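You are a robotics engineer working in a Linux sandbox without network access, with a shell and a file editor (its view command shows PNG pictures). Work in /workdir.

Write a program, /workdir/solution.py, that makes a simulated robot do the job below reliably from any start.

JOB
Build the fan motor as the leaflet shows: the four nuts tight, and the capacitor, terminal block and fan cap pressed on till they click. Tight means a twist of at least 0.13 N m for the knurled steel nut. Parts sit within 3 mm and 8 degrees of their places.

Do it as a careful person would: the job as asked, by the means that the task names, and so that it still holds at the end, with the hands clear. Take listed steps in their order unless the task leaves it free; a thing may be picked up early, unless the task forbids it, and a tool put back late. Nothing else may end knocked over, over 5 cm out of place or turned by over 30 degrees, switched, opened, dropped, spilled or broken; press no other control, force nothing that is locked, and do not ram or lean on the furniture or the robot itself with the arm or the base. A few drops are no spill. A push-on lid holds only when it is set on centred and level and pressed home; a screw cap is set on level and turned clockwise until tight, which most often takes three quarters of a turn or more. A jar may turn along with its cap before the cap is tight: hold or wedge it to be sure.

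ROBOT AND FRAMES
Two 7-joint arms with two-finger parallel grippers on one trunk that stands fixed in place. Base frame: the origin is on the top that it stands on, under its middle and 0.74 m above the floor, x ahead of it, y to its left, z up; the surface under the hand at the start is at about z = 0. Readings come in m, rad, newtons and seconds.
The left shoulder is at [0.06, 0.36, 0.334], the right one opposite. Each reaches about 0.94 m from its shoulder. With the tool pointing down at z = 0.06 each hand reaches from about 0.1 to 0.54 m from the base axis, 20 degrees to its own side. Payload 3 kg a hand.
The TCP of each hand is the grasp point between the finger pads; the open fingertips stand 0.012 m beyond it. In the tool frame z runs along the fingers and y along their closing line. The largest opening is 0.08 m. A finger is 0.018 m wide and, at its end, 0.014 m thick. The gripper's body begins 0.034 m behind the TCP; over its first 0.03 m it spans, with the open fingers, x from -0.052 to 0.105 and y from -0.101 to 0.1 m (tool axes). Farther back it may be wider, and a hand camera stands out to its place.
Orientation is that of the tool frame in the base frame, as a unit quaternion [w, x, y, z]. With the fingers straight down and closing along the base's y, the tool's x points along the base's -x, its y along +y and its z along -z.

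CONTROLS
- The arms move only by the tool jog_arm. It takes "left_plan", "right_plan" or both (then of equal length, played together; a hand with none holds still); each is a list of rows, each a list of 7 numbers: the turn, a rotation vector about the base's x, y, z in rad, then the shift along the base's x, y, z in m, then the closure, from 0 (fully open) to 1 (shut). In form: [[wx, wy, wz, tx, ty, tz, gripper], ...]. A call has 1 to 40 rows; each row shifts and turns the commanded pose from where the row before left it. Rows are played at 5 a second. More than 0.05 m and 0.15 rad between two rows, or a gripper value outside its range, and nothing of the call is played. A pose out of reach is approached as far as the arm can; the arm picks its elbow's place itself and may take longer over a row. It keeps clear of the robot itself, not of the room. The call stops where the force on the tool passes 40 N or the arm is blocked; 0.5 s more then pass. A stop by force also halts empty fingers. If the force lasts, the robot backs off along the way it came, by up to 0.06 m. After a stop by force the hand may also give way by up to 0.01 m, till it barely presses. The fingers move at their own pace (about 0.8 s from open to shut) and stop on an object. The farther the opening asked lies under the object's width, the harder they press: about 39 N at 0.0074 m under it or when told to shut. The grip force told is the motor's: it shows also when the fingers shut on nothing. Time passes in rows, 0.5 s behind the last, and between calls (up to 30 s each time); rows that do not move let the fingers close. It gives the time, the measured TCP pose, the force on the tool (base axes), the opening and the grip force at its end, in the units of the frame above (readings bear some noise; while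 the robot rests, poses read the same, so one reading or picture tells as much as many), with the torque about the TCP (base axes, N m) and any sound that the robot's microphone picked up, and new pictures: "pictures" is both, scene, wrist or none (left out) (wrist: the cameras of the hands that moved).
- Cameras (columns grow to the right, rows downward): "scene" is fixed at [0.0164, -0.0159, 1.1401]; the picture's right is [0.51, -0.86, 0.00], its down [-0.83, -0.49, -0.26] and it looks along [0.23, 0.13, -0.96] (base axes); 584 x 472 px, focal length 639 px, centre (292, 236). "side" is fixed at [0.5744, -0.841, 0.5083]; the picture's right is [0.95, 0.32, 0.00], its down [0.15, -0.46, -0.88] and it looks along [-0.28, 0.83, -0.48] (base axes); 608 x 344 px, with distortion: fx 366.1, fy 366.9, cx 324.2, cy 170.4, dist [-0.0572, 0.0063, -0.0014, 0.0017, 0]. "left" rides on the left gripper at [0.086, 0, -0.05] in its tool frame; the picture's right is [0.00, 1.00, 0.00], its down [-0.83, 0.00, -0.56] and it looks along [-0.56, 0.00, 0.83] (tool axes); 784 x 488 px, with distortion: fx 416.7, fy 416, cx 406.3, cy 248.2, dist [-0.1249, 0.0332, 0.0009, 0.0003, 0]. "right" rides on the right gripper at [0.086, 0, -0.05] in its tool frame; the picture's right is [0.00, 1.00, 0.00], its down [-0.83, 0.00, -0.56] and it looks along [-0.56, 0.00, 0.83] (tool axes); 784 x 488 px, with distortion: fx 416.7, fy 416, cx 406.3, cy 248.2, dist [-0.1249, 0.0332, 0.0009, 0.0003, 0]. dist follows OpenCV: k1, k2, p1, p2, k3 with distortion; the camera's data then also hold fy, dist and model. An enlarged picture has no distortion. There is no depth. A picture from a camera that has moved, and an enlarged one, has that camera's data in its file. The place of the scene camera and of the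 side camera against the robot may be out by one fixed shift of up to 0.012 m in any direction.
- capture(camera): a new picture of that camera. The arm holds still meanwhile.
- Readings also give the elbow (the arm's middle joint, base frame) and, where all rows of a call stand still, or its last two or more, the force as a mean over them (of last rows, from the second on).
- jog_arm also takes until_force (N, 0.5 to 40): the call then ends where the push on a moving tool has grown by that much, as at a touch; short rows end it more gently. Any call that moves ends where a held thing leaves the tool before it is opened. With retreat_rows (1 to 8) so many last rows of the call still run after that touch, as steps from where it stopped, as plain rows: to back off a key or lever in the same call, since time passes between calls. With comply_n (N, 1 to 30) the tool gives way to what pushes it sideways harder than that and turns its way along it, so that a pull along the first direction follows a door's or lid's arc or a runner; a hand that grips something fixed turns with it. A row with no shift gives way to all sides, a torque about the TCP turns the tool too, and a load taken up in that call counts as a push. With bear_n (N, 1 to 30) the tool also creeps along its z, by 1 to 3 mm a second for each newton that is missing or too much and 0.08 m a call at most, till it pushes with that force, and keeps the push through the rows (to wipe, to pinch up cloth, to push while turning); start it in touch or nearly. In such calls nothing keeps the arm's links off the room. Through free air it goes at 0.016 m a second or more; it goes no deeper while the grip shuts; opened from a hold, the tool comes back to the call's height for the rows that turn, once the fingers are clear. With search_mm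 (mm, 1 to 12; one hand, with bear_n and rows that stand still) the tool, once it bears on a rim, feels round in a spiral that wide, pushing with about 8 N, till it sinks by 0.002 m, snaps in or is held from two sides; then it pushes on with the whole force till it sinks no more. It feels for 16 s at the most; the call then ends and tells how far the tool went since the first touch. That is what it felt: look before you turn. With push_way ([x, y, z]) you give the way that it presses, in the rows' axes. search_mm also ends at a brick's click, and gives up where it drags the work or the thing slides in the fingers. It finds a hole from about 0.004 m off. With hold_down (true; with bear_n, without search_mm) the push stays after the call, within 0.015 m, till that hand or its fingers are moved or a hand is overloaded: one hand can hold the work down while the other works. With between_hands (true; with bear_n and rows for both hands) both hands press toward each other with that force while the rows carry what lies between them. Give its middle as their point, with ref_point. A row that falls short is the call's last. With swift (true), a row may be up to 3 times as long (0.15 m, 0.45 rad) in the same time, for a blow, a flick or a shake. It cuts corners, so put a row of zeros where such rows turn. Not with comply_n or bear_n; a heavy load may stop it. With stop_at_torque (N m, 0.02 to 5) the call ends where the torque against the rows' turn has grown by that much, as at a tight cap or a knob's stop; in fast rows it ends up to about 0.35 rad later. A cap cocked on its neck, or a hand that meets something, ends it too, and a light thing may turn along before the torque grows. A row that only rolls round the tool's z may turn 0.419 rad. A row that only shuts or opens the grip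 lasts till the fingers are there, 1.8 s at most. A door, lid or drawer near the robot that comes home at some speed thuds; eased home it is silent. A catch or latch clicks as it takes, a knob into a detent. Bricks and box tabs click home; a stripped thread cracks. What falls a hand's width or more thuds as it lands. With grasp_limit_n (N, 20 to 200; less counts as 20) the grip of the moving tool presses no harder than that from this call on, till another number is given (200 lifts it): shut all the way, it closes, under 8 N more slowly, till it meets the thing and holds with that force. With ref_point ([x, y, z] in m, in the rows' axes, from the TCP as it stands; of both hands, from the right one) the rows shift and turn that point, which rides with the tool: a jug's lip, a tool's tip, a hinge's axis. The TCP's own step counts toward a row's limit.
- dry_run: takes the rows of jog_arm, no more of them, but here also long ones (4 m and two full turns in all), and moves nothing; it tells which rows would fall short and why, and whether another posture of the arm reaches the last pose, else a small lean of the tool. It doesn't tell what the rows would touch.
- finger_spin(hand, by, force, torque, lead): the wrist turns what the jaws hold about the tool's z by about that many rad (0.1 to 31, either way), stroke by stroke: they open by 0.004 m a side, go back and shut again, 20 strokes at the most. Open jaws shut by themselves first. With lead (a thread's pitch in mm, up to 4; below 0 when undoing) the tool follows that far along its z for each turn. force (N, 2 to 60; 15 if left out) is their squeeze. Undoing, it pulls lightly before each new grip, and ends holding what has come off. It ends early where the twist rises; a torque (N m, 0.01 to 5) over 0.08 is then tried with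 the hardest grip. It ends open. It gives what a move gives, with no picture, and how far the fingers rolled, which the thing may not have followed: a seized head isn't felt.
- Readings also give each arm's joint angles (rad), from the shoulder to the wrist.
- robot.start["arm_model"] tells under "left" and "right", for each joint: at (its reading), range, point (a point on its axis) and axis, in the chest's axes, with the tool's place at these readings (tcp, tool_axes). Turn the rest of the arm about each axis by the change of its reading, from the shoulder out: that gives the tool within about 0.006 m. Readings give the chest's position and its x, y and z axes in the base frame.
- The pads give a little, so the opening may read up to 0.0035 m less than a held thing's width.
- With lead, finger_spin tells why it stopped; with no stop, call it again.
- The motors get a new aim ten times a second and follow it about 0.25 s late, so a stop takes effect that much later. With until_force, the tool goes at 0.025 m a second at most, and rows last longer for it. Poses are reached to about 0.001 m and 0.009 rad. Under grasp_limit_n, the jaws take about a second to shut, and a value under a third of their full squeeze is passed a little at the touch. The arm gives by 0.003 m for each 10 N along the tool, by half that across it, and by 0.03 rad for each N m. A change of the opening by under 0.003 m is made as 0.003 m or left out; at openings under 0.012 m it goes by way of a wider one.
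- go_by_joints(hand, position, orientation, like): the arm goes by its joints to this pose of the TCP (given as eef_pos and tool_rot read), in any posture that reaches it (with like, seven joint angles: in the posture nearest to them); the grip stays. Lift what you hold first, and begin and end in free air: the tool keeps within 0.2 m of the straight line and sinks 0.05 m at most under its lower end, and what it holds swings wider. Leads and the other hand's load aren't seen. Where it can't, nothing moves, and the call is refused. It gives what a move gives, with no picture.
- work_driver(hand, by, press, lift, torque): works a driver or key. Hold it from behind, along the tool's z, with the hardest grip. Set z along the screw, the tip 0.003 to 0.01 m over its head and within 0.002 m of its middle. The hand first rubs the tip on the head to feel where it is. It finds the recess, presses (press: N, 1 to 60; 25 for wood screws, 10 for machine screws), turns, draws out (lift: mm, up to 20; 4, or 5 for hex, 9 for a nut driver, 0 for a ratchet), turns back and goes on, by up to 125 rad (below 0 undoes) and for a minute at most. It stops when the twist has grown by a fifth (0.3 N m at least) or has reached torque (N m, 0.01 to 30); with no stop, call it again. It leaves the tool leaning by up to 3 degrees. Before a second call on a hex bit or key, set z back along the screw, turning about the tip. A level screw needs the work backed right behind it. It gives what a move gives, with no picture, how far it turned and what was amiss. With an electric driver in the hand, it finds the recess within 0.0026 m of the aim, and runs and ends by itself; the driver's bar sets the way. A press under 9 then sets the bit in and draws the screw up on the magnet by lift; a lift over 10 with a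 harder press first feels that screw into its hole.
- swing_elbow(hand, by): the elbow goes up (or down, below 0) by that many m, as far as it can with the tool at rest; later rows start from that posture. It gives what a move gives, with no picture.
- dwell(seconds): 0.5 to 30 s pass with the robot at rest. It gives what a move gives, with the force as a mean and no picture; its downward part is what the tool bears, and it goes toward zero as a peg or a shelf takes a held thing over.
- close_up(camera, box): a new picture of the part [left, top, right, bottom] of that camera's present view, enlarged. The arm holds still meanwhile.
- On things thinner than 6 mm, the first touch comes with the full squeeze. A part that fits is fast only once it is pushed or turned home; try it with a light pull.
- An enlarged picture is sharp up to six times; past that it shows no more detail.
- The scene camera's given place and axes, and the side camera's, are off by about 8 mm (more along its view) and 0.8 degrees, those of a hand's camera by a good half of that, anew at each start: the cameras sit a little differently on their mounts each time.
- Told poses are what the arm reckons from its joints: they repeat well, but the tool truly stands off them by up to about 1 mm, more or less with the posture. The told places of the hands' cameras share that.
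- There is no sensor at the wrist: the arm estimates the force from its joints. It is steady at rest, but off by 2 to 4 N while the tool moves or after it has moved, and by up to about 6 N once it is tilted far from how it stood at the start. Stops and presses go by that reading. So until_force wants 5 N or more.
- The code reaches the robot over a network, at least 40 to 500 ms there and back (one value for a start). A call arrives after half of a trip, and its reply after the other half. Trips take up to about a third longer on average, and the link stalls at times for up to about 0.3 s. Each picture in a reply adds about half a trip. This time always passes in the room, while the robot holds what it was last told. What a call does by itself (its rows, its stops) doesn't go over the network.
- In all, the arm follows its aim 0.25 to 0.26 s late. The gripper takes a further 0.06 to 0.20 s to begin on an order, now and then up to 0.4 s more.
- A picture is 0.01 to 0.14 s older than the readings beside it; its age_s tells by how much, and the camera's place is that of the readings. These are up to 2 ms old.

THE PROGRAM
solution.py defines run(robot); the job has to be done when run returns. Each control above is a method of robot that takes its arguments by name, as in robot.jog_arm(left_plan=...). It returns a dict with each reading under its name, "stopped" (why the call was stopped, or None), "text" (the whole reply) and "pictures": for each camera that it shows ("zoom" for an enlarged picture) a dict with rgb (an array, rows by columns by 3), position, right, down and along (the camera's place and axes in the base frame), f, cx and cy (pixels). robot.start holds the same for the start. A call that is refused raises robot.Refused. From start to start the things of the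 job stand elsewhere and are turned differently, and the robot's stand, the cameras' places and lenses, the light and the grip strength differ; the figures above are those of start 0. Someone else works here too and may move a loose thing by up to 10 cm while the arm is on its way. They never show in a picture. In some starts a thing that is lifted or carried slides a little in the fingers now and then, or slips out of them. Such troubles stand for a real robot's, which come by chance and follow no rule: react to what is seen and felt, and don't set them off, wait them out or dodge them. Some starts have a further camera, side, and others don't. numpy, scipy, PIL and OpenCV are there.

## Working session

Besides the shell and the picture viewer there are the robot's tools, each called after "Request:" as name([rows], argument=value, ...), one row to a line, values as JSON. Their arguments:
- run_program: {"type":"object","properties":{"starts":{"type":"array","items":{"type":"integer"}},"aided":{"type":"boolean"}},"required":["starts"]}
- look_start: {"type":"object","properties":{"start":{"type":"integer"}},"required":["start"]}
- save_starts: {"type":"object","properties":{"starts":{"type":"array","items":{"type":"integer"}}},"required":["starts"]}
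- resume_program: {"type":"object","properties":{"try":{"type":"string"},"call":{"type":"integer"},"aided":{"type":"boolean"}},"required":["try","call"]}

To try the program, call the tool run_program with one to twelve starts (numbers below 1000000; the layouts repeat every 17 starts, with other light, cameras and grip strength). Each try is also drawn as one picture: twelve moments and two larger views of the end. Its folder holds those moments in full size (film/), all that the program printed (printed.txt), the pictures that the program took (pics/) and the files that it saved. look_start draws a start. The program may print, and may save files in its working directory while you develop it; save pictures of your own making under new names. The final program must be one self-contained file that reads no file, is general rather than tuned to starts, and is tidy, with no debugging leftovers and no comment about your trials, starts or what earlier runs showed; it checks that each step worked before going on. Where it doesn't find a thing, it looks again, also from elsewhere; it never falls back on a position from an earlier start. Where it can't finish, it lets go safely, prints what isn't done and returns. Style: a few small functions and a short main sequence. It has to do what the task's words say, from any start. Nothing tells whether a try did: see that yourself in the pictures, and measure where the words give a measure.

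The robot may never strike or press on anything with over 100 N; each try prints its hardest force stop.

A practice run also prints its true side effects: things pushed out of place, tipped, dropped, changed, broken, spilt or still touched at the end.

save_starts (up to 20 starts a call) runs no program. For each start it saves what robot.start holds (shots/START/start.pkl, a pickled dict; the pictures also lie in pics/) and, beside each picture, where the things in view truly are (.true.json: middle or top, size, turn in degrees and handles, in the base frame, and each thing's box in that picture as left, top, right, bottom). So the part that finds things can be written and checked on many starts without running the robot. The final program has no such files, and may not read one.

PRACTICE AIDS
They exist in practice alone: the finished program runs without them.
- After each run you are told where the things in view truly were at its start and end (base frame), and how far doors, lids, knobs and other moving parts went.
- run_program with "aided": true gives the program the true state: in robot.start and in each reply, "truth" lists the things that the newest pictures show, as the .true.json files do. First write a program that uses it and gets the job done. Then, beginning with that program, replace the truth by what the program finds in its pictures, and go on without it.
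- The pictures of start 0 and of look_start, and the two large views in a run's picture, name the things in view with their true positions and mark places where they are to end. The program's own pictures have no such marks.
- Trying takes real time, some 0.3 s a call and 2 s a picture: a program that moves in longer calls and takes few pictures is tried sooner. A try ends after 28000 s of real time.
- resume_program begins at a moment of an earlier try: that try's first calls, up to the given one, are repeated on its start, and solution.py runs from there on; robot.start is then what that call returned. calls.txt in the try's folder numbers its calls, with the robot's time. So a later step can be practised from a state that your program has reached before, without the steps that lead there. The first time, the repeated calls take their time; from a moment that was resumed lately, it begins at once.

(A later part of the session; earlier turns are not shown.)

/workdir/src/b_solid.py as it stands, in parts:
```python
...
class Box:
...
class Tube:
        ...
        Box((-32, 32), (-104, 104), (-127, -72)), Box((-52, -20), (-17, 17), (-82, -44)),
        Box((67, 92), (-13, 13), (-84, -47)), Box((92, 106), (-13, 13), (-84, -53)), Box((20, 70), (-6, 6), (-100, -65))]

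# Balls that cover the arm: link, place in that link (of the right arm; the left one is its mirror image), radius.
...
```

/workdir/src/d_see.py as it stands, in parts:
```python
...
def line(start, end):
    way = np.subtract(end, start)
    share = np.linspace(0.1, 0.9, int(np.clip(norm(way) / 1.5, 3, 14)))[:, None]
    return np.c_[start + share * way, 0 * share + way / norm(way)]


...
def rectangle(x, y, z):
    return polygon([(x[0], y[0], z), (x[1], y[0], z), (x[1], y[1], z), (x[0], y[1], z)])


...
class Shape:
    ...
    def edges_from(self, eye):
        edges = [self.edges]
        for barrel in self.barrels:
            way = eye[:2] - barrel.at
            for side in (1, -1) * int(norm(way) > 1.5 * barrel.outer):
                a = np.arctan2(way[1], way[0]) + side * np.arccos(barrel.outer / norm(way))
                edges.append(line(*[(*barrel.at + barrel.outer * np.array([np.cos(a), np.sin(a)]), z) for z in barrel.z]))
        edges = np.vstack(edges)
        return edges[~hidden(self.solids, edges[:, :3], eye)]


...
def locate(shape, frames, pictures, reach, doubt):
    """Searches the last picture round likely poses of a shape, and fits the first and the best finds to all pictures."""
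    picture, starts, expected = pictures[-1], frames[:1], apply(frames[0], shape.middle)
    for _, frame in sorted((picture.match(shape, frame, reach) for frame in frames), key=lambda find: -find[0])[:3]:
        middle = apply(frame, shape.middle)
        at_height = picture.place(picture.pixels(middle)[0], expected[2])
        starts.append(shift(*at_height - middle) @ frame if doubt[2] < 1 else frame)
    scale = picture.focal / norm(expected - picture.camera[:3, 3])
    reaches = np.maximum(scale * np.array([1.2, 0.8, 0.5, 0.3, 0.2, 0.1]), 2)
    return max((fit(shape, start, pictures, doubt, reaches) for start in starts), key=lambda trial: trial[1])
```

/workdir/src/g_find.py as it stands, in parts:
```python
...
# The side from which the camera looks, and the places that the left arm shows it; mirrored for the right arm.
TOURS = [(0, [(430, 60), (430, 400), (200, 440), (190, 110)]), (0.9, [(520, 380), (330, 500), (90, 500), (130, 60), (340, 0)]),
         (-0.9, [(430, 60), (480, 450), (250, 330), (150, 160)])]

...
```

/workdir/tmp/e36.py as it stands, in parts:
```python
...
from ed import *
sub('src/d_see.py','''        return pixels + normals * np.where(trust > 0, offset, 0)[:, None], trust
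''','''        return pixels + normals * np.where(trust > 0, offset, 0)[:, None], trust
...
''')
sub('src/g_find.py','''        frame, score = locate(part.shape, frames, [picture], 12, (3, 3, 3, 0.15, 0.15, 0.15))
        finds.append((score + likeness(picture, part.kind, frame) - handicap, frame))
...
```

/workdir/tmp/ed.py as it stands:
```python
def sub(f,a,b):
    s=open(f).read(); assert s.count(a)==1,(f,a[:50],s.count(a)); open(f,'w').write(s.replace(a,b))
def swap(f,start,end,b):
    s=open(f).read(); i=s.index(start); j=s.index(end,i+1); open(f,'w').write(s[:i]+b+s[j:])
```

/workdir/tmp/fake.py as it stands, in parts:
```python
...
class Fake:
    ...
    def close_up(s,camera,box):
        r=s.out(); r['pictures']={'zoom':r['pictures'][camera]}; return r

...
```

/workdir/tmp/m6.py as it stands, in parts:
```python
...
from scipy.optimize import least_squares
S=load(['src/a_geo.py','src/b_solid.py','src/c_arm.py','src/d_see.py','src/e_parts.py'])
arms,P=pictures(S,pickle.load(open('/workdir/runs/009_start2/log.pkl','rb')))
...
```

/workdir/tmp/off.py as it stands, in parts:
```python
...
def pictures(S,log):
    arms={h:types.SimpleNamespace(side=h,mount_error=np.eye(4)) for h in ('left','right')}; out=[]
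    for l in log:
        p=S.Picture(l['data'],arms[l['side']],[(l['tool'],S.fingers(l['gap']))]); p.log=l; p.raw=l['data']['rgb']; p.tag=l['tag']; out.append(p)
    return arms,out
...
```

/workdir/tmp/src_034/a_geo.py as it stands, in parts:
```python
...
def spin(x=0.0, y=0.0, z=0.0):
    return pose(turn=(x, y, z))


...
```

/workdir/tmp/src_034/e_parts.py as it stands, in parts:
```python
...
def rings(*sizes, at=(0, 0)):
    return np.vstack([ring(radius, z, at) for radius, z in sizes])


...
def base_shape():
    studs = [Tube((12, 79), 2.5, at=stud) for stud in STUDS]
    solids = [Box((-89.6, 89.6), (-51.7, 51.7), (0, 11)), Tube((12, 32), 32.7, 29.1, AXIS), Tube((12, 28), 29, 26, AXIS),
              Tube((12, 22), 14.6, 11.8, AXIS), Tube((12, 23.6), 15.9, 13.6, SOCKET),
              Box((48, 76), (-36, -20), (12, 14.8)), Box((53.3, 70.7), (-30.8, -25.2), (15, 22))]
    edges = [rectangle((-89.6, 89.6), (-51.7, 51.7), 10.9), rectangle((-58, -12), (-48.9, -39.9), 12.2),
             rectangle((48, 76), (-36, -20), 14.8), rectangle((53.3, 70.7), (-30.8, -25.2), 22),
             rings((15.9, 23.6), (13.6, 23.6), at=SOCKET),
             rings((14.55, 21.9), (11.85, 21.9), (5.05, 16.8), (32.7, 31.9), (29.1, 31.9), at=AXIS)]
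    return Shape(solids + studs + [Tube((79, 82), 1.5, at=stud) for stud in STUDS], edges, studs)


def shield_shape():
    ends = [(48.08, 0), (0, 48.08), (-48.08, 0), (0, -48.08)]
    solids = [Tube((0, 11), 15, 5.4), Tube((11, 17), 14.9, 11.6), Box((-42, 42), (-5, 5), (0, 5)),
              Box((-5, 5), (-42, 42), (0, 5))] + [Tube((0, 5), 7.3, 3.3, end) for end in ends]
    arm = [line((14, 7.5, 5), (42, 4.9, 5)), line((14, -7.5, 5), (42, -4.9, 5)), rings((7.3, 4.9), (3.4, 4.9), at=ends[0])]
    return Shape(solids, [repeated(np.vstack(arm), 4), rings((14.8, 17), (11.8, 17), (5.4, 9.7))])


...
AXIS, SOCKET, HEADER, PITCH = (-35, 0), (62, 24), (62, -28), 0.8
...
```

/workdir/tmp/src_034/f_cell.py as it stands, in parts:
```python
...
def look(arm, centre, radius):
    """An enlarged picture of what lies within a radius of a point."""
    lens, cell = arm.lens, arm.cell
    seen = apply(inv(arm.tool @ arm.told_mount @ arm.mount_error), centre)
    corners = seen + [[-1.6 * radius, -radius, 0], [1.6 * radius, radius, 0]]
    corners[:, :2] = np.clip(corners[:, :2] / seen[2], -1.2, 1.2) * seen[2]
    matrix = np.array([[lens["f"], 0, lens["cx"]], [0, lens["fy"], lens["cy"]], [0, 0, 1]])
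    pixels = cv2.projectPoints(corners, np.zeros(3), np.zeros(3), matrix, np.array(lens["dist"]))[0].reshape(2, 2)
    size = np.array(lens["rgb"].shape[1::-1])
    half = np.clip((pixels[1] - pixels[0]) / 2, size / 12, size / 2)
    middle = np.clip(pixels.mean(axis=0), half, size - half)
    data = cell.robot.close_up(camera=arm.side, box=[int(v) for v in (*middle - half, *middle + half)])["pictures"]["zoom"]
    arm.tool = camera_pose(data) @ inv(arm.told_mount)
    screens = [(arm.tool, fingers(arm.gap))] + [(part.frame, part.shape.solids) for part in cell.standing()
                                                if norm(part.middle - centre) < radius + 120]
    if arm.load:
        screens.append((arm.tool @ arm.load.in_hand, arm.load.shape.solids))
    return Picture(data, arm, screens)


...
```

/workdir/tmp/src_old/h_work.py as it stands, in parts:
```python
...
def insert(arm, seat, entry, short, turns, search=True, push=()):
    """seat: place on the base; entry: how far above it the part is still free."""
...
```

```bash
cd /workdir; cat > tmp/e36c.py <<'EOF'
import sys; sys.path.insert(0,'tmp')
from ed import *
sub('src/b_solid.py','''Box((92, 106), (-13, 13), (-84, -53)), Box((20, 70), (-6, 6), (-100, -65))]''','''Box((92, 106), (-13, 13), (-84, -53)),
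        Box((20, 70), (-6, 6), (-100, -65))]''')
s=open('src/b_solid.py').read(); open('src/b_solid.py','w').write(s.rstrip('\n')+'\n')
sub('src/d_see.py','''                edges.append(line(*[(*barrel.at + barrel.outer * np.array([np.cos(a), np.sin(a)]), z) for z in barrel.z]))
''','''                x, y = barrel.at + barrel.outer * np.array([np.cos(a), np.sin(a)])
                edges.append(line(*[(x, y, z) for z in barrel.z]))
''')
sub('src/d_see.py','and fits the first and the best finds to all pictures.','and fits the first and best finds to all pictures.')
swap('src/e_parts.py','    solids = [Box((-89.6','    edges = [rectangle((-89.6','''    solids = [Box((-89.6, 89.6), (-51.7, 51.7), (0, 11)), Tube((12, 23.6), 15.9, 13.6, SOCKET),
              Tube((12, 32), 32.7, 29.1, AXIS), Tube((12, 28), 29, 26, AXIS), Tube((12, 22), 14.6, 11.8, AXIS),
              Box((48, 76), (-36, -20), (12, 14.8)), Box((53.3, 70.7), (-30.8, -25.2), (15, 22))]
''')
sub('src/e_parts.py','''(42, -4.9, 5)), rings((7.3''','''(42, -4.9, 5)),
           rings((7.3''')
sub('src/f_cell.py','''    data = cell.robot.close_up(camera=arm.side, box=[int(v) for v in (*middle - half, *middle + half)])["pictures"]["zoom"]
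''','''    box = [int(side) for side in (*middle - half, *middle + half)]
    data = cell.robot.close_up(camera=arm.side, box=box)["pictures"]["zoom"]
''')
sub('src/g_find.py','''(190, 110)]), (0.9,''','''(190, 110)]),
         (0.9,''')
EOF
python3 tmp/e36c.py; awk 'length>120 {print FILENAME":"FNR": "$0}' src/*.py; cat src/*.py | grep -n -B3 "^# ------" | cut -c1-100 | head -60; ./mk.sh; rm -rf tmp/src_037; cp -r src tmp/src_037; OMP_NUM_THREADS=1 TO=2 python3 tmp/f.py 0
```

```text
22-    """An arm has no free way to a pose."""
23-
24-
25:# ---------------------------------------------------------------- poses
--
76-
77-DOWN = spin(y=np.pi)
78-
79:# ---------------------------------------------------------------- arm kinematics
--
150-    return [pose(start[:3, 3] + step * k / count, turn * k / count) @ origin for k in range(1, c
151-
152-
153:# ---------------------------------------------------------------- solids
--
275-    leaflets = [shift(470, -120), shift(470, 0), shift(470, 120), shift(520, 120)] if leaflet is
276-    return np.vstack([cloud_of(stand, 8), *map(room_round, leaflets)])
277-
278:# ---------------------------------------------------------------- moving the arms
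--
506-    return pose(np.array(data["position"]) * 1000, Rotation.from_matrix(axes).as_rotvec())
507-
508-
509:# ---------------------------------------------------------------- seeing
--
737-    return max((fit(shape, start, pictures, doubt, reaches) for start in starts), key=lambda tri
738-
739-
740:# ---------------------------------------------------------------- the parts
--
846-    "rotor": Kind(ROTOR, (UPRIGHT, LYING), 75),
847-}
848-
849:# ---------------------------------------------------------------- the work place
--
998-    arm.mount_error = np.eye(4)
999-
1000-
1001:# ---------------------------------------------------------------- finding the parts
--
1237-    raise Trouble(f"the {part.name} was not found again")
1238-
1239-
1240:# ---------------------------------------------------------------- picking up and setting down
--
1505-    arm.move(shift(z=max(arm.path[0][2, 3] - arm.tool[2, 3], 10)) @ arm.tool, pace=15)
1506-
1507-
1508:# ---------------------------------------------------------------- fitting
--
1777-            print(f"While standing clear: {trouble}.")
1778-
1779-
1780:# ---------------------------------------------------------------- the job
0 The fan motor is built.
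calls 83 cpu 11 | 
   hops 32 10s
```

```bash
cd /workdir; for f in src/c_arm.py src/f_cell.py; do sed -i '1i\\' $f; done; python3 - <<'EOF'
f='/workdir/src/a_geo.py'; s=open(f).read(); s=s.replace('DOWN = spin(y=np.pi)\n\n#','DOWN = spin(y=np.pi)\n\n\n#'); open(f,'w').write(s)
EOF
./mk.sh; rm -rf tmp/src_037; cp -r src tmp/src_037
```

```text
(no output)
```

Request:
run_program(starts=[102,103,104,105,106,107,108,109,110,111,117,118])

```text
start 102: the program ran to its end; ended at 1606 s after 574 calls; force stops 0; side effects: none; picture: runs/037_start102/film.png
truly, at the start (base frame, m): motor base middle [0.358, 0.075, 0.041], turned -84.0 degrees; ball bearing middle [0.334, 0.37, 0.017], turned -88.0 degrees; ball bearing middle [0.337, 0.29, 0.017], turned -88.0 degrees; small wound stator middle [0.492, 0.456, 0.027], turned -51.0 degrees; rotor middle [0.266, 0.526, 0.052], turned 149.0 degrees; distance sleeve middle [0.252, 0.417, 0.034], turned -88.0 degrees; distance sleeve middle [0.255, 0.357, 0.034], turned -88.0 degrees; distance sleeve middle [0.257, 0.297, 0.034], turned -88.0 degrees; distance sleeve middle [0.26, 0.237, 0.034], turned -88.0 degrees; end shield middle [0.435, -0.121, 0.015], turned -90.0 degrees; white fan middle [0.337, -0.405, 0.008], turned 139.0 degrees; knurled steel nut middle [0.327, -0.27, 0.013], turned 160.0 degrees; knurled steel nut middle [0.254, -0.025, 0.007], turned 136.0 degrees; knurled steel nut middle [0.213, 0.055, 0.007], turned 13.0 degrees; knurled steel nut middle [0.265, -0.278, 0.013], turned -90.0 degrees; capacitor middle [0.095, -0.129, 0.013], turned -46.0 degrees
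truly, at the end (base frame, m): motor base middle [0.357, 0.075, 0.041], turned -84.0 degrees; ball bearing middle [0.353, 0.11, 0.082], turned -111.0 degrees; ball bearing middle [0.353, 0.11, 0.021], turned -178.0 degrees; small wound stator middle [0.353, 0.11, 0.041], turned -84.0 degrees; rotor middle [0.354, 0.11, 0.067], turned 94.0 degrees; distance sleeve middle [0.323, 0.073, 0.04], turned 164.0 degrees; distance sleeve middle [0.384, 0.147, 0.04], turned -13.0 degrees; distance sleeve middle [0.391, 0.08, 0.04], turned 113.0 degrees; distance sleeve middle [0.317, 0.141, 0.04], turned -83.0 degrees; end shield middle [0.353, 0.11, 0.076], turned -84.0 degrees; white fan middle [0.353, 0.109, 0.102], turned -118.0 degrees; knurled steel nut middle [0.384, 0.147, 0.079], turned -179.0 degrees; knurled steel nut middle [0.316, 0.141, 0.079], turned 119.0 degrees; knurled steel nut middle [0.391, 0.08, 0.079], turned -69.0 degrees; knurled steel nut middle [0.323, 0.073, 0.079], turned -95.0 degrees; capacitor middle [0.387, 0.016, 0.037], turned -115.0 degrees
The fan motor is built.
calls 574 cpu 347 |

start 103: the program ran to its end; ended at 1896 s after 647 calls; force stops 0; side effects: none; picture: runs/037_start103/film.png
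truly, at the start (base frame, m): motor base middle [0.29, 0.049, 0.041], turned -82.0 degrees; ball bearing middle [0.286, 0.335, 0.017], turned -94.0 degrees; ball bearing middle [0.28, 0.256, 0.017], turned -94.0 degrees; small wound stator middle [0.429, 0.372, 0.029], turned -103.0 degrees; rotor middle [0.41, -0.022, 0.052], turned -126.0 degrees; distance sleeve middle [0.209, 0.391, 0.034], turned -94.0 degrees; distance sleeve middle [0.205, 0.331, 0.034], turned -94.0 degrees; distance sleeve middle [0.201, 0.271, 0.034], turned -94.0 degrees; distance sleeve middle [0.197, 0.211, 0.034], turned -94.0 degrees; end shield middle [0.383, -0.152, 0.015], turned -90.0 degrees; white fan middle [0.333, -0.41, 0.008], turned 110.0 degrees; knurled steel nut middle [0.178, -0.27, 0.007], turned -18.0 degrees; knurled steel nut middle [0.308, -0.115, 0.013], turned 128.0 degrees; knurled steel nut middle [0.058, -0.212, 0.007], turned -13.0 degrees; knurled steel nut middle [0.215, -0.31, 0.013], turned -90.0 degrees; capacitor middle [0.129, 0.003, 0.013], turned -141.0 degrees
truly, at the end (base frame, m): motor base middle [0.29, 0.05, 0.041], turned -81.0 degrees; ball bearing middle [0.285, 0.084, 0.082], turned -132.0 degrees; ball bearing middle [0.285, 0.084, 0.021], turned -52.0 degrees; small wound stator middle [0.285, 0.084, 0.041], turned 169.0 degrees; rotor middle [0.285, 0.084, 0.067], turned -168.0 degrees; distance sleeve middle [0.256, 0.045, 0.04], turned 144.0 degrees; distance sleeve middle [0.313, 0.123, 0.04], turned -30.0 degrees; distance sleeve middle [0.324, 0.056, 0.04], turned -71.0 degrees; distance sleeve middle [0.247, 0.113, 0.04], turned -92.0 degrees; end shield middle [0.285, 0.084, 0.076], turned -82.0 degrees; white fan middle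 [0.283, 0.084, 0.102], turned -160.0 degrees; knurled steel nut middle [0.314, 0.123, 0.079], turned -68.0 degrees; knurled steel nut middle [0.246, 0.113, 0.079], turned 102.0 degrees; knurled steel nut middle [0.256, 0.046, 0.079], turned -7.0 degrees; knurled steel nut middle [0.324, 0.056, 0.079], turned -35.0 degrees; capacitor middle [0.323, -0.008, 0.037], turned -69.0 degrees
The fan motor is built.
calls 647 cpu 461 |

start 104: the program ran to its end; ended at 1414 s after 591 calls; force stops 0; side effects: none; picture: runs/037_start104/film.png
truly, at the start (base frame, m): motor base middle [0.36, 0.09, 0.041], turned -98.0 degrees; ball bearing middle [0.35, 0.385, 0.017], turned -90.0 degrees; ball bearing middle [0.35, 0.305, 0.017], turned -90.0 degrees; small wound stator middle [0.393, 0.563, 0.023], turned 147.0 degrees; rotor middle [0.547, 0.369, 0.052], turned -83.0 degrees; distance sleeve middle [0.27, 0.435, 0.034], turned -90.0 degrees; distance sleeve middle [0.27, 0.375, 0.034], turned -90.0 degrees; distance sleeve middle [0.27, 0.315, 0.034], turned -90.0 degrees; distance sleeve middle [0.27, 0.255, 0.034], turned -90.0 degrees; end shield middle [0.421, -0.118, 0.015], turned 78.0 degrees; white fan middle [0.423, -0.291, 0.014], turned 134.0 degrees; knurled steel nut middle [0.227, 0.136, 0.007], turned 74.0 degrees; knurled steel nut middle [0.307, -0.274, 0.013], turned 29.0 degrees; knurled steel nut middle [0.17, -0.18, 0.007], turned -167.0 degrees; knurled steel nut middle [0.265, -0.26, 0.013], turned -90.0 degrees; capacitor middle [0.214, -0.16, 0.012], turned -174.0 degrees
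truly, at the end (base frame, m): motor base middle [0.36, 0.092, 0.041], turned -98.0 degrees; ball bearing middle [0.365, 0.127, 0.082], turned 172.0 degrees; ball bearing middle [0.365, 0.127, 0.021], turned -85.0 degrees; small wound stator middle [0.365, 0.127, 0.041], turned 97.0 degrees; rotor middle [0.365, 0.127, 0.067], turned -121.0 degrees; distance sleeve middle [0.404, 0.155, 0.04], turned 171.0 degrees; distance sleeve middle [0.326, 0.098, 0.04], turned -57.0 degrees; distance sleeve middle [0.335, 0.165, 0.04], turned 94.0 degrees; distance sleeve middle [0.394, 0.088, 0.04], turned 108.0 degrees; end shield middle [0.365, 0.127, 0.076], turned 82.0 degrees; white fan middle [0.364, 0.127, 0.102], turned 168.0 degrees; knurled steel nut middle [0.336, 0.165, 0.079], turned -5.0 degrees; knurled steel nut middle [0.326, 0.098, 0.079], turned 8.0 degrees; knurled steel nut middle [0.394, 0.088, 0.079], turned -130.0 degrees; knurled steel nut middle [0.403, 0.156, 0.079], turned -75.0 degrees; capacitor middle [0.375, 0.027, 0.037], turned 6.0 degrees
The fan motor is built.
calls 591 cpu 329 | 167: the sleeve stands proud

start 105: the program ran to its end; ended at 1481 s after 606 calls; force stops 0; side effects: none; picture: runs/037_start105/film.png
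truly, at the start (base frame, m): motor base middle [0.34, 0.09, 0.041], turned -90.0 degrees; ball bearing middle [0.35, 0.385, 0.017], turned -90.0 degrees; ball bearing middle [0.35, 0.305, 0.017], turned -90.0 degrees; small wound stator middle [0.396, 0.226, 0.029], turned -95.0 degrees; rotor middle [0.207, 0.202, 0.052], turned -177.0 degrees; distance sleeve middle [0.27, 0.435, 0.034], turned -90.0 degrees; distance sleeve middle [0.27, 0.375, 0.034], turned -90.0 degrees; distance sleeve middle [0.27, 0.315, 0.034], turned -90.0 degrees; distance sleeve middle [0.27, 0.255, 0.034], turned -90.0 degrees; end shield middle [0.233, -0.343, 0.012], turned 48.0 degrees; white fan middle [0.413, -0.179, 0.014], turned -179.0 degrees; knurled steel nut middle [0.237, 0.138, 0.007], turned 96.0 degrees; knurled steel nut middle [0.099, -0.177, 0.007], turned 61.0 degrees; knurled steel nut middle [0.311, -0.217, 0.013], turned -111.0 degrees; knurled steel nut middle [0.255, -0.261, 0.013], turned -92.0 degrees; capacitor middle [0.322, -0.055, 0.018], turned -45.0 degrees
truly, at the end (base frame, m): motor base middle [0.339, 0.09, 0.041], turned -90.0 degrees; ball bearing middle [0.339, 0.125, 0.021], turned -167.0 degrees; ball bearing middle [0.339, 0.125, 0.082], turned -102.0 degrees; small wound stator middle [0.339, 0.125, 0.041], turned -121.0 degrees; rotor middle [0.339, 0.125, 0.067], turned 175.0 degrees; distance sleeve middle [0.372, 0.159, 0.04], turned 162.0 degrees; distance sleeve middle [0.305, 0.091, 0.04], turned -9.0 degrees; distance sleeve middle [0.373, 0.091, 0.04], turned -164.0 degrees; distance sleeve middle [0.304, 0.159, 0.04], turned -99.0 degrees; end shield middle [0.339, 0.125, 0.076], turned -90.0 degrees; white fan middle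 [0.337, 0.124, 0.102], turned -140.0 degrees; knurled steel nut middle [0.304, 0.159, 0.079], turned 74.0 degrees; knurled steel nut middle [0.305, 0.091, 0.079], turned -62.0 degrees; knurled steel nut middle [0.373, 0.091, 0.079], turned -107.0 degrees; knurled steel nut middle [0.372, 0.159, 0.079], turned -62.0 degrees; capacitor middle [0.363, 0.028, 0.037], turned 15.0 degrees
The fan motor is built.
calls 606 cpu 397 | 241: the shield is not where it was; 250: the shield is gone from its place

start 106: the program ran to its end; ended at 1710 s after 621 calls; force stops 0; side effects: none; picture: runs/037_start106/film.png
truly, at the start (base frame, m): motor base middle [0.27, 0.09, 0.041], turned -95.0 degrees; ball bearing middle [0.286, 0.382, 0.017], turned -88.0 degrees; ball bearing middle [0.289, 0.302, 0.017], turned -88.0 degrees; small wound stator middle [0.391, 0.145, 0.023], turned 111.0 degrees; rotor middle [0.356, 0.238, 0.058], turned -54.0 degrees; distance sleeve middle [0.205, 0.43, 0.034], turned -88.0 degrees; distance sleeve middle [0.206, 0.37, 0.034], turned -88.0 degrees; distance sleeve middle [0.208, 0.31, 0.034], turned -88.0 degrees; distance sleeve middle [0.21, 0.25, 0.034], turned -88.0 degrees; end shield middle [0.385, -0.066, 0.015], turned 97.0 degrees; white fan middle [0.257, -0.379, 0.008], turned 159.0 degrees; knurled steel nut middle [0.166, 0.072, 0.007], turned 19.0 degrees; knurled steel nut middle [0.306, -0.099, 0.013], turned -102.0 degrees; knurled steel nut middle [0.177, -0.22, 0.007], turned 91.0 degrees; knurled steel nut middle [0.215, -0.26, 0.013], turned -90.0 degrees; capacitor middle [0.262, -0.135, 0.019], turned -76.0 degrees
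truly, at the end (base frame, m): motor base middle [0.27, 0.09, 0.041], turned -95.0 degrees; ball bearing middle [0.273, 0.125, 0.082], turned -25.0 degrees; ball bearing middle [0.273, 0.125, 0.021], turned -17.0 degrees; small wound stator middle [0.273, 0.125, 0.041], turned -144.0 degrees; rotor middle [0.273, 0.125, 0.067], turned -74.0 degrees; distance sleeve middle [0.236, 0.094, 0.04], turned 147.0 degrees; distance sleeve middle [0.31, 0.156, 0.04], turned -29.0 degrees; distance sleeve middle [0.304, 0.088, 0.04], turned -63.0 degrees; distance sleeve middle [0.242, 0.162, 0.04], turned -119.0 degrees; end shield middle [0.273, 0.125, 0.076], turned 85.0 degrees; white fan middle [0.271, 0.125, 0.102], turned -144.0 degrees; knurled steel nut middle [0.242, 0.162, 0.079], turned 12.0 degrees; knurled steel nut middle [0.304, 0.088, 0.079], turned -99.0 degrees; knurled steel nut middle [0.236, 0.094, 0.079], turned 20.0 degrees; knurled steel nut middle [0.31, 0.156, 0.079], turned -28.0 degrees; capacitor middle [0.288, 0.026, 0.036], turned 35.0 degrees
The fan motor is built.
calls 621 cpu 464 | 409: the nut needs another approach

start 107: the program ran to its end; ended at 1687 s after 599 calls; force stops 0; side effects: none; picture: runs/037_start107/film.png
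truly, at the start (base frame, m): motor base middle [0.29, -0.01, 0.041], turned -90.0 degrees; ball bearing middle [0.299, 0.293, 0.017], turned -93.0 degrees; ball bearing middle [0.294, 0.213, 0.017], turned -93.0 degrees; small wound stator middle [0.412, 0.079, 0.023], turned -7.0 degrees; rotor middle [0.412, 0.273, 0.058], turned -41.0 degrees; distance sleeve middle [0.222, 0.347, 0.034], turned -93.0 degrees; distance sleeve middle [0.218, 0.287, 0.034], turned -93.0 degrees; distance sleeve middle [0.215, 0.227, 0.034], turned -93.0 degrees; distance sleeve middle [0.212, 0.167, 0.034], turned -93.0 degrees; end shield middle [0.404, -0.067, 0.009], turned 80.0 degrees; white fan middle [0.363, -0.464, 0.008], turned 84.0 degrees; knurled steel nut middle [0.199, -0.111, 0.007], turned -134.0 degrees; knurled steel nut middle [0.199, 0.002, 0.007], turned -142.0 degrees; knurled steel nut middle [0.353, -0.326, 0.013], turned -70.0 degrees; knurled steel nut middle [0.215, -0.36, 0.013], turned -90.0 degrees; capacitor middle [0.103, -0.173, 0.013], turned -42.0 degrees
truly, at the end (base frame, m): motor base middle [0.29, -0.009, 0.041], turned -90.0 degrees; ball bearing middle [0.29, 0.027, 0.082], turned -121.0 degrees; ball bearing middle [0.29, 0.026, 0.021], turned -12.0 degrees; small wound stator middle [0.29, 0.026, 0.041], turned 8.0 degrees; rotor middle [0.29, 0.027, 0.067], turned -86.0 degrees; distance sleeve middle [0.256, -0.008, 0.04], turned 137.0 degrees; distance sleeve middle [0.324, 0.061, 0.04], turned 178.0 degrees; distance sleeve middle [0.256, 0.06, 0.04], turned -62.0 degrees; end shield middle [0.29, 0.027, 0.076], turned 90.0 degrees; white fan middle [0.289, 0.027, 0.102], turned 147.0 degrees; knurled steel nut middle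 [0.324, -0.008, 0.079], turned -90.0 degrees; knurled steel nut middle [0.256, 0.06, 0.079], turned 155.0 degrees; knurled steel nut middle [0.324, 0.06, 0.079], turned -69.0 degrees; knurled steel nut middle [0.256, -0.008, 0.079], turned -134.0 degrees; capacitor middle [0.314, -0.071, 0.037], turned -3.0 degrees; green terminal block middle [0.262, -0.071, 0.025], turned 90.0 degrees
The fan motor is built.
calls 599 cpu 343 | 365: the nut needs another approach

start 108: the program ran to its end; ended at 1819 s after 644 calls; force stops 0; side effects: none; picture: runs/037_start108/film.png
truly, at the start (base frame, m): motor base middle [0.29, 0.09, 0.041], turned -90.0 degrees; ball bearing middle [0.288, 0.377, 0.017], turned -85.0 degrees; ball bearing middle [0.295, 0.298, 0.017], turned -85.0 degrees; small wound stator middle [0.447, 0.426, 0.027], turned 92.0 degrees; rotor middle [0.37, 0.358, 0.058], turned -162.0 degrees; distance sleeve middle [0.204, 0.421, 0.034], turned -85.0 degrees; distance sleeve middle [0.21, 0.361, 0.034], turned -85.0 degrees; distance sleeve middle [0.215, 0.301, 0.034], turned -85.0 degrees; distance sleeve middle [0.22, 0.241, 0.034], turned -85.0 degrees; end shield middle [0.411, -0.035, 0.014], turned 91.0 degrees; white fan middle [0.385, -0.241, 0.014], turned -90.0 degrees; knurled steel nut middle [0.129, -0.216, 0.007], turned -135.0 degrees; knurled steel nut middle [0.29, -0.234, 0.013], turned -161.0 degrees; knurled steel nut middle [0.152, 0.025, 0.007], turned 16.0 degrees; knurled steel nut middle [0.217, -0.262, 0.013], turned -90.0 degrees; capacitor middle [0.176, 0.151, 0.013], turned -56.0 degrees
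truly, at the end (base frame, m): motor base middle [0.288, 0.101, 0.041], turned -85.0 degrees; ball bearing middle [0.285, 0.135, 0.082], turned 10.0 degrees; ball bearing middle [0.285, 0.135, 0.021], turned 103.0 degrees; small wound stator middle [0.285, 0.135, 0.041], turned 31.0 degrees; rotor middle [0.285, 0.135, 0.067], turned 134.0 degrees; distance sleeve middle [0.254, 0.098, 0.04], turned 145.0 degrees; distance sleeve middle [0.316, 0.173, 0.04], turned -24.0 degrees; distance sleeve middle [0.322, 0.105, 0.04], turned -60.0 degrees; distance sleeve middle [0.248, 0.167, 0.04], turned -106.0 degrees; end shield middle [0.285, 0.135, 0.076], turned 95.0 degrees; white fan middle [0.287, 0.135, 0.102], turned -19.0 degrees; knurled steel nut middle [0.254, 0.099, 0.079], turned 139.0 degrees; knurled steel nut middle [0.322, 0.105, 0.079], turned -158.0 degrees; knurled steel nut middle [0.248, 0.166, 0.079], turned -15.0 degrees; knurled steel nut middle [0.316, 0.172, 0.079], turned -134.0 degrees; capacitor middle [0.318, 0.041, 0.037], turned 117.0 degrees
The fan motor is built.
calls 644 cpu 435 | 376: the nut is not where it was; 382: the nut is gone from its place

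start 109: the program ran to its end; ended at 1859 s after 636 calls; force stops 1, the hardest at 40 N; side effects: none; picture: runs/037_start109/film.png
truly, at the start (base frame, m): motor base middle [0.366, -0.097, 0.041], turned -96.0 degrees; ball bearing middle [0.35, 0.185, 0.017], turned -90.0 degrees; ball bearing middle [0.35, 0.105, 0.017], turned -90.0 degrees; small wound stator middle [0.156, -0.002, 0.023], turned -155.0 degrees; rotor middle [0.135, 0.072, 0.052], turned -10.0 degrees; distance sleeve middle [0.27, 0.235, 0.034], turned -90.0 degrees; distance sleeve middle [0.27, 0.175, 0.034], turned -90.0 degrees; distance sleeve middle [0.27, 0.115, 0.034], turned -90.0 degrees; distance sleeve middle [0.27, 0.055, 0.034], turned -90.0 degrees; end shield middle [0.441, -0.473, 0.015], turned -3.0 degrees; white fan middle [0.232, -0.576, 0.008], turned -2.0 degrees; knurled steel nut middle [0.246, -0.13, 0.007], turned -18.0 degrees; knurled steel nut middle [0.275, -0.368, 0.013], turned -170.0 degrees; knurled steel nut middle [0.117, -0.226, 0.007], turned -75.0 degrees; knurled steel nut middle [0.271, -0.454, 0.013], turned -90.0 degrees; capacitor middle [0.127, -0.496, 0.013], turned 165.0 degrees
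truly, at the end (base frame, m): motor base middle [0.366, -0.097, 0.041], turned -96.0 degrees; ball bearing middle [0.37, -0.063, 0.082], turned -127.0 degrees; ball bearing middle [0.37, -0.063, 0.021], turned -67.0 degrees; small wound stator middle [0.37, -0.062, 0.041], turned 135.0 degrees; rotor middle [0.37, -0.063, 0.067], turned -70.0 degrees; distance sleeve middle [0.332, -0.092, 0.04], turned 72.0 degrees; distance sleeve middle [0.407, -0.032, 0.04], turned -126.0 degrees; distance sleeve middle [0.4, -0.1, 0.04], turned 119.0 degrees; distance sleeve middle [0.34, -0.025, 0.04], turned -117.0 degrees; end shield middle [0.37, -0.063, 0.076], turned 84.0 degrees; white fan middle [0.369, -0.063, 0.102], turned 159.0 degrees; knurled steel nut middle [0.34, -0.025, 0.079], turned -18.0 degrees; knurled steel nut middle [0.407, -0.032, 0.079], turned 33.0 degrees; knurled steel nut middle [0.332, -0.093, 0.079], turned -75.0 degrees; knurled steel nut middle [0.4, -0.1, 0.079], turned 93.0 degrees; capacitor middle [0.383, -0.162, 0.037], turned -150.0 degrees
The fan motor is built.
calls 636 cpu 454 |

start 110: the program ran to its end; ended at 1677 s after 650 calls; force stops 0; side effects: none; picture: runs/037_start110/film.png
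truly, at the start (base frame, m): motor base middle [0.362, -0.013, 0.041], turned -87.0 degrees; ball bearing middle [0.329, 0.27, 0.017], turned -91.0 degrees; ball bearing middle [0.327, 0.19, 0.017], turned -91.0 degrees; small wound stator middle [0.311, 0.333, 0.029], turned 99.0 degrees; rotor middle [0.526, 0.378, 0.052], turned 175.0 degrees; distance sleeve middle [0.25, 0.322, 0.034], turned -91.0 degrees; distance sleeve middle [0.249, 0.262, 0.034], turned -91.0 degrees; distance sleeve middle [0.247, 0.202, 0.034], turned -91.0 degrees; distance sleeve middle [0.246, 0.142, 0.034], turned -91.0 degrees; end shield middle [0.415, -0.257, 0.015], turned -125.0 degrees; white fan middle [0.444, -0.452, 0.008], turned -149.0 degrees; knurled steel nut middle [0.248, 0.005, 0.007], turned 37.0 degrees; knurled steel nut middle [0.301, -0.289, 0.013], turned 0.0 degrees; knurled steel nut middle [0.165, -0.11, 0.007], turned -128.0 degrees; knurled steel nut middle [0.267, -0.365, 0.013], turned -90.0 degrees; capacitor middle [0.247, -0.183, 0.018], turned 79.0 degrees
truly, at the end (base frame, m): motor base middle [0.36, -0.012, 0.041], turned -88.0 degrees; ball bearing middle [0.359, 0.023, 0.082], turned -141.0 degrees; ball bearing middle [0.359, 0.023, 0.021], turned -81.0 degrees; small wound stator middle [0.359, 0.023, 0.041], turned -130.0 degrees; rotor middle [0.359, 0.023, 0.067], turned 113.0 degrees; distance sleeve middle [0.326, -0.012, 0.04], turned -48.0 degrees; distance sleeve middle [0.392, 0.058, 0.04], turned -84.0 degrees; distance sleeve middle [0.394, -0.01, 0.04], turned -125.0 degrees; distance sleeve middle [0.324, 0.056, 0.04], turned -50.0 degrees; end shield middle [0.359, 0.022, 0.076], turned -88.0 degrees; white fan middle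 [0.359, 0.021, 0.102], turned -79.0 degrees; knurled steel nut middle [0.394, -0.01, 0.079], turned -17.0 degrees; knurled steel nut middle [0.392, 0.058, 0.079], turned -5.0 degrees; knurled steel nut middle [0.324, 0.055, 0.079], turned -122.0 degrees; knurled steel nut middle [0.326, -0.012, 0.079], turned 174.0 degrees; capacitor middle [0.387, -0.073, 0.036], turned -114.0 degrees
The fan motor is built.
calls 650 cpu 491 | 162: a part slipped out of the fingers; 460: a part slipped out of the fingers

start 111: the program ran to its end; ended at 1818 s after 648 calls; force stops 1, the hardest at 40 N; side effects: none; picture: runs/037_start111/film.png
truly, at the start (base frame, m): motor base middle [0.277, 0.046, 0.041], turned -88.0 degrees; ball bearing middle [0.3, 0.335, 0.017], turned -90.0 degrees; ball bearing middle [0.3, 0.255, 0.017], turned -90.0 degrees; small wound stator middle [0.036, 0.178, 0.023], turned 111.0 degrees; rotor middle [0.374, 0.124, 0.052], turned 133.0 degrees; distance sleeve middle [0.22, 0.385, 0.034], turned -90.0 degrees; distance sleeve middle [0.22, 0.325, 0.034], turned -90.0 degrees; distance sleeve middle [0.22, 0.265, 0.034], turned -90.0 degrees; distance sleeve middle [0.22, 0.205, 0.034], turned -90.0 degrees; end shield middle [0.38, -0.147, 0.015], turned -88.0 degrees; white fan middle [0.368, -0.328, 0.014], turned 136.0 degrees; knurled steel nut middle [0.273, -0.098, 0.013], turned 141.0 degrees; knurled steel nut middle [0.201, -0.096, 0.013], turned 89.0 degrees; knurled steel nut middle [0.273, -0.327, 0.013], turned 133.0 degrees; knurled steel nut middle [0.218, -0.312, 0.013], turned -88.0 degrees; capacitor middle [0.073, -0.078, 0.013], turned 116.0 degrees
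truly, at the end (base frame, m): motor base middle [0.277, 0.046, 0.041], turned -88.0 degrees; ball bearing middle [0.277, 0.081, 0.082], turned -136.0 degrees; ball bearing middle [0.276, 0.081, 0.021], turned -108.0 degrees; small wound stator middle [0.276, 0.081, 0.041], turned -178.0 degrees; rotor middle [0.276, 0.081, 0.067], turned 144.0 degrees; distance sleeve middle [0.243, 0.046, 0.04], turned 152.0 degrees; distance sleeve middle [0.309, 0.116, 0.04], turned -22.0 degrees; distance sleeve middle [0.311, 0.048, 0.04], turned 107.0 degrees; distance sleeve middle [0.241, 0.114, 0.04], turned -83.0 degrees; end shield middle [0.276, 0.081, 0.076], turned -88.0 degrees; white fan middle [0.276, 0.083, 0.102], turned 119.0 degrees; knurled steel nut middle [0.241, 0.114, 0.079], turned 142.0 degrees; knurled steel nut middle [0.311, 0.048, 0.079], turned 75.0 degrees; knurled steel nut middle [0.309, 0.116, 0.079], turned -77.0 degrees; knurled steel nut middle [0.243, 0.046, 0.079], turned -81.0 degrees; capacitor middle [0.303, -0.015, 0.037], turned -81.0 degrees
The fan motor is built.
calls 648 cpu 495 | 91: the stator is not where it was; 99: the stator is gone from its place; 109: stopped (right hand): the force on the tool passed its limit; 134: the right hand fell short; 443: the nut is gone from its place

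start 117: the program ran to its end; ended at 1823 s after 727 calls; force stops 0; side effects: none; picture: runs/037_start117/film.png
truly, at the start (base frame, m): motor base middle [0.354, 0.09, 0.041], turned -91.0 degrees; ball bearing middle [0.337, 0.413, 0.017], turned -96.0 degrees; ball bearing middle [0.329, 0.334, 0.017], turned -96.0 degrees; small wound stator middle [0.382, 0.484, 0.029], turned -176.0 degrees; rotor middle [0.61, 0.359, 0.052], turned -141.0 degrees; distance sleeve middle [0.262, 0.471, 0.034], turned -96.0 degrees; distance sleeve middle [0.256, 0.411, 0.034], turned -96.0 degrees; distance sleeve middle [0.251, 0.351, 0.034], turned -96.0 degrees; distance sleeve middle [0.245, 0.292, 0.034], turned -96.0 degrees; end shield middle [0.376, -0.373, 0.009], turned 24.0 degrees; white fan middle [0.458, -0.099, 0.014], turned -1.0 degrees; knurled steel nut middle [0.187, 0.136, 0.007], turned -74.0 degrees; knurled steel nut middle [0.357, -0.207, 0.013], turned -75.0 degrees; knurled steel nut middle [0.221, -0.083, 0.009], turned -90.0 degrees; knurled steel nut middle [0.265, -0.26, 0.013], turned -90.0 degrees; capacitor middle [0.403, -0.24, 0.019], turned -10.0 degrees
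truly, at the end (base frame, m): motor base middle [0.353, 0.091, 0.041], turned -91.0 degrees; ball bearing middle [0.353, 0.125, 0.082], turned -178.0 degrees; ball bearing middle [0.353, 0.126, 0.021], turned -64.0 degrees; small wound stator middle [0.353, 0.125, 0.041], turned 153.0 degrees; rotor middle [0.353, 0.126, 0.067], turned 58.0 degrees; distance sleeve middle [0.387, 0.091, 0.04], turned -42.0 degrees; distance sleeve middle [0.388, 0.159, 0.04], turned -72.0 degrees; distance sleeve middle [0.319, 0.092, 0.04], turned 149.0 degrees; distance sleeve middle [0.319, 0.16, 0.04], turned -123.0 degrees; end shield middle [0.353, 0.125, 0.076], turned 89.0 degrees; white fan middle [0.354, 0.127, 0.102], turned 48.0 degrees; knurled steel nut middle [0.32, 0.16, 0.079], turned -155.0 degrees; knurled steel nut middle [0.387, 0.091, 0.079], turned -92.0 degrees; knurled steel nut middle [0.319, 0.092, 0.079], turned 75.0 degrees; knurled steel nut middle [0.388, 0.159, 0.079], turned -41.0 degrees; capacitor middle [0.376, 0.028, 0.037], turned 58.0 degrees
The fan motor is built.
calls 727 cpu 443 | 400: the nut needs another approach; 463: the nut is not where it was; 468: the nut is gone from its place; 680: the cap needs another approach

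start 118: the program ran to its end; ended at 1814 s after 719 calls; force stops 0; side effects: none; picture: runs/037_start118/film.png
truly, at the start (base frame, m): motor base middle [0.344, -0.014, 0.041], turned -89.0 degrees; ball bearing middle [0.327, 0.273, 0.017], turned -93.0 degrees; ball bearing middle [0.322, 0.194, 0.017], turned -93.0 degrees; small wound stator middle [0.196, 0.421, 0.023], turned -126.0 degrees; rotor middle [0.452, 0.037, 0.052], turned -148.0 degrees; distance sleeve middle [0.25, 0.328, 0.034], turned -93.0 degrees; distance sleeve middle [0.246, 0.268, 0.034], turned -93.0 degrees; distance sleeve middle [0.243, 0.208, 0.034], turned -93.0 degrees; distance sleeve middle [0.239, 0.148, 0.034], turned -93.0 degrees; end shield middle [0.438, -0.223, 0.015], turned -91.0 degrees; white fan middle [0.419, -0.407, 0.014], turned -24.0 degrees; knurled steel nut middle [0.337, -0.182, 0.013], turned -171.0 degrees; knurled steel nut middle [0.086, -0.19, 0.007], turned -29.0 degrees; knurled steel nut middle [0.3, -0.27, 0.013], turned 5.0 degrees; knurled steel nut middle [0.267, -0.378, 0.013], turned -91.0 degrees; capacitor middle [0.239, 0.001, 0.013], turned 8.0 degrees
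truly, at the end (base frame, m): motor base middle [0.342, -0.013, 0.041], turned -89.0 degrees; ball bearing middle [0.342, 0.022, 0.082], turned -133.0 degrees; ball bearing middle [0.342, 0.021, 0.021], turned -50.0 degrees; small wound stator middle [0.342, 0.021, 0.041], turned 161.0 degrees; rotor middle [0.342, 0.021, 0.067], turned -167.0 degrees; distance sleeve middle [0.309, -0.013, 0.04], turned -63.0 degrees; distance sleeve middle [0.376, 0.056, 0.04], turned -156.0 degrees; distance sleeve middle [0.376, -0.012, 0.04], turned 112.0 degrees; distance sleeve middle [0.308, 0.055, 0.04], turned -81.0 degrees; end shield middle [0.342, 0.022, 0.076], turned -89.0 degrees; white fan middle [0.343, 0.022, 0.102], turned 34.0 degrees; knurled steel nut middle [0.307, 0.055, 0.079], turned 178.0 degrees; knurled steel nut middle [0.308, -0.013, 0.079], turned -1.0 degrees; knurled steel nut middle [0.376, -0.012, 0.079], turned 19.0 degrees; knurled steel nut middle [0.375, 0.056, 0.079], turned -157.0 degrees; capacitor middle [0.367, -0.075, 0.037], turned 142.0 degrees
The fan motor is built.
calls 719 cpu 415 | 99: the fingers met something on the way to the stator; 265: a part slipped out of the fingers; 515: a part slipped out of the fingers; 620: the fingers met something on the way to the capacitor
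```

```bash
cd /workdir; ls runs/037_start102 | grep -v "^o[0-9]\|^state" ; ls runs/037_start102/film; cat montage.py; cat runs/037_start102/printed.txt | tail -5; for d in runs/037_start*; do echo $d $(grep -c "heard: snap" $d/log.txt) $(grep -c "twist" $d/log.txt) $(grep -ci "crack" $d/log.txt) $(grep -o "heard: [a-z ,]*" $d/log.txt | sort | uniq -c | tr '\n' ';'); done
```

```text
calls.txt
film
film.png
log.txt
pics
printed.txt
solution.py
00_0s.png
01_36s.png
02_87s.png
03_164s.png
04_234s.png
05_350s.png
06_566s.png
07_801s.png
08_1048s.png
09_1232s.png
10_1441s.png
11_1606s.png
import sys
from PIL import Image, ImageDraw
def montage(files, out, cols=3, scale=1.0, labels=None):
    ims=[Image.open(f).convert('RGB') if isinstance(f,str) else Image.fromarray(f) for f in files]
    w=int(max(i.width for i in ims)*scale); h=int(max(i.height for i in ims)*scale)
    rows=(len(ims)+cols-1)//cols
    M=Image.new('RGB',(w*cols,h*rows))
    for k,i in enumerate(ims):
        i=i.resize((int(i.width*scale),int(i.height*scale)),Image.LANCZOS)
        if labels: ImageDraw.Draw(i).text((3,3),str(labels[k]),fill=(255,255,0))
        M.paste(i,((k%cols)*w,(k//cols)*h))
    M.save(out)
if __name__=='__main__':
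    montage(sys.argv[4:],sys.argv[1],int(sys.argv[2]),float(sys.argv[3]),[f[-30:] for f in sys.argv[4:]])
The fan motor is built.
calls 574 cpu 347 | 
runs/037_start102 3 4 0 3 heard: snap;
runs/037_start103 3 4 0 3 heard: snap;
runs/037_start104 3 4 0 3 heard: snap;
runs/037_start105 3 4 0 3 heard: snap;
runs/037_start106 3 4 0 3 heard: snap;
runs/037_start107 3 4 0 3 heard: snap;
runs/037_start108 3 4 0 3 heard: snap;
runs/037_start109 3 4 0 3 heard: snap;
runs/037_start110 3 4 0 3 heard: snap; 1 heard: thud;
runs/037_start111 3 4 0 3 heard: snap;
runs/037_start117 3 4 0 3 heard: snap;
runs/037_start118 3 4 0 3 heard: snap; 1 heard: thud;
```

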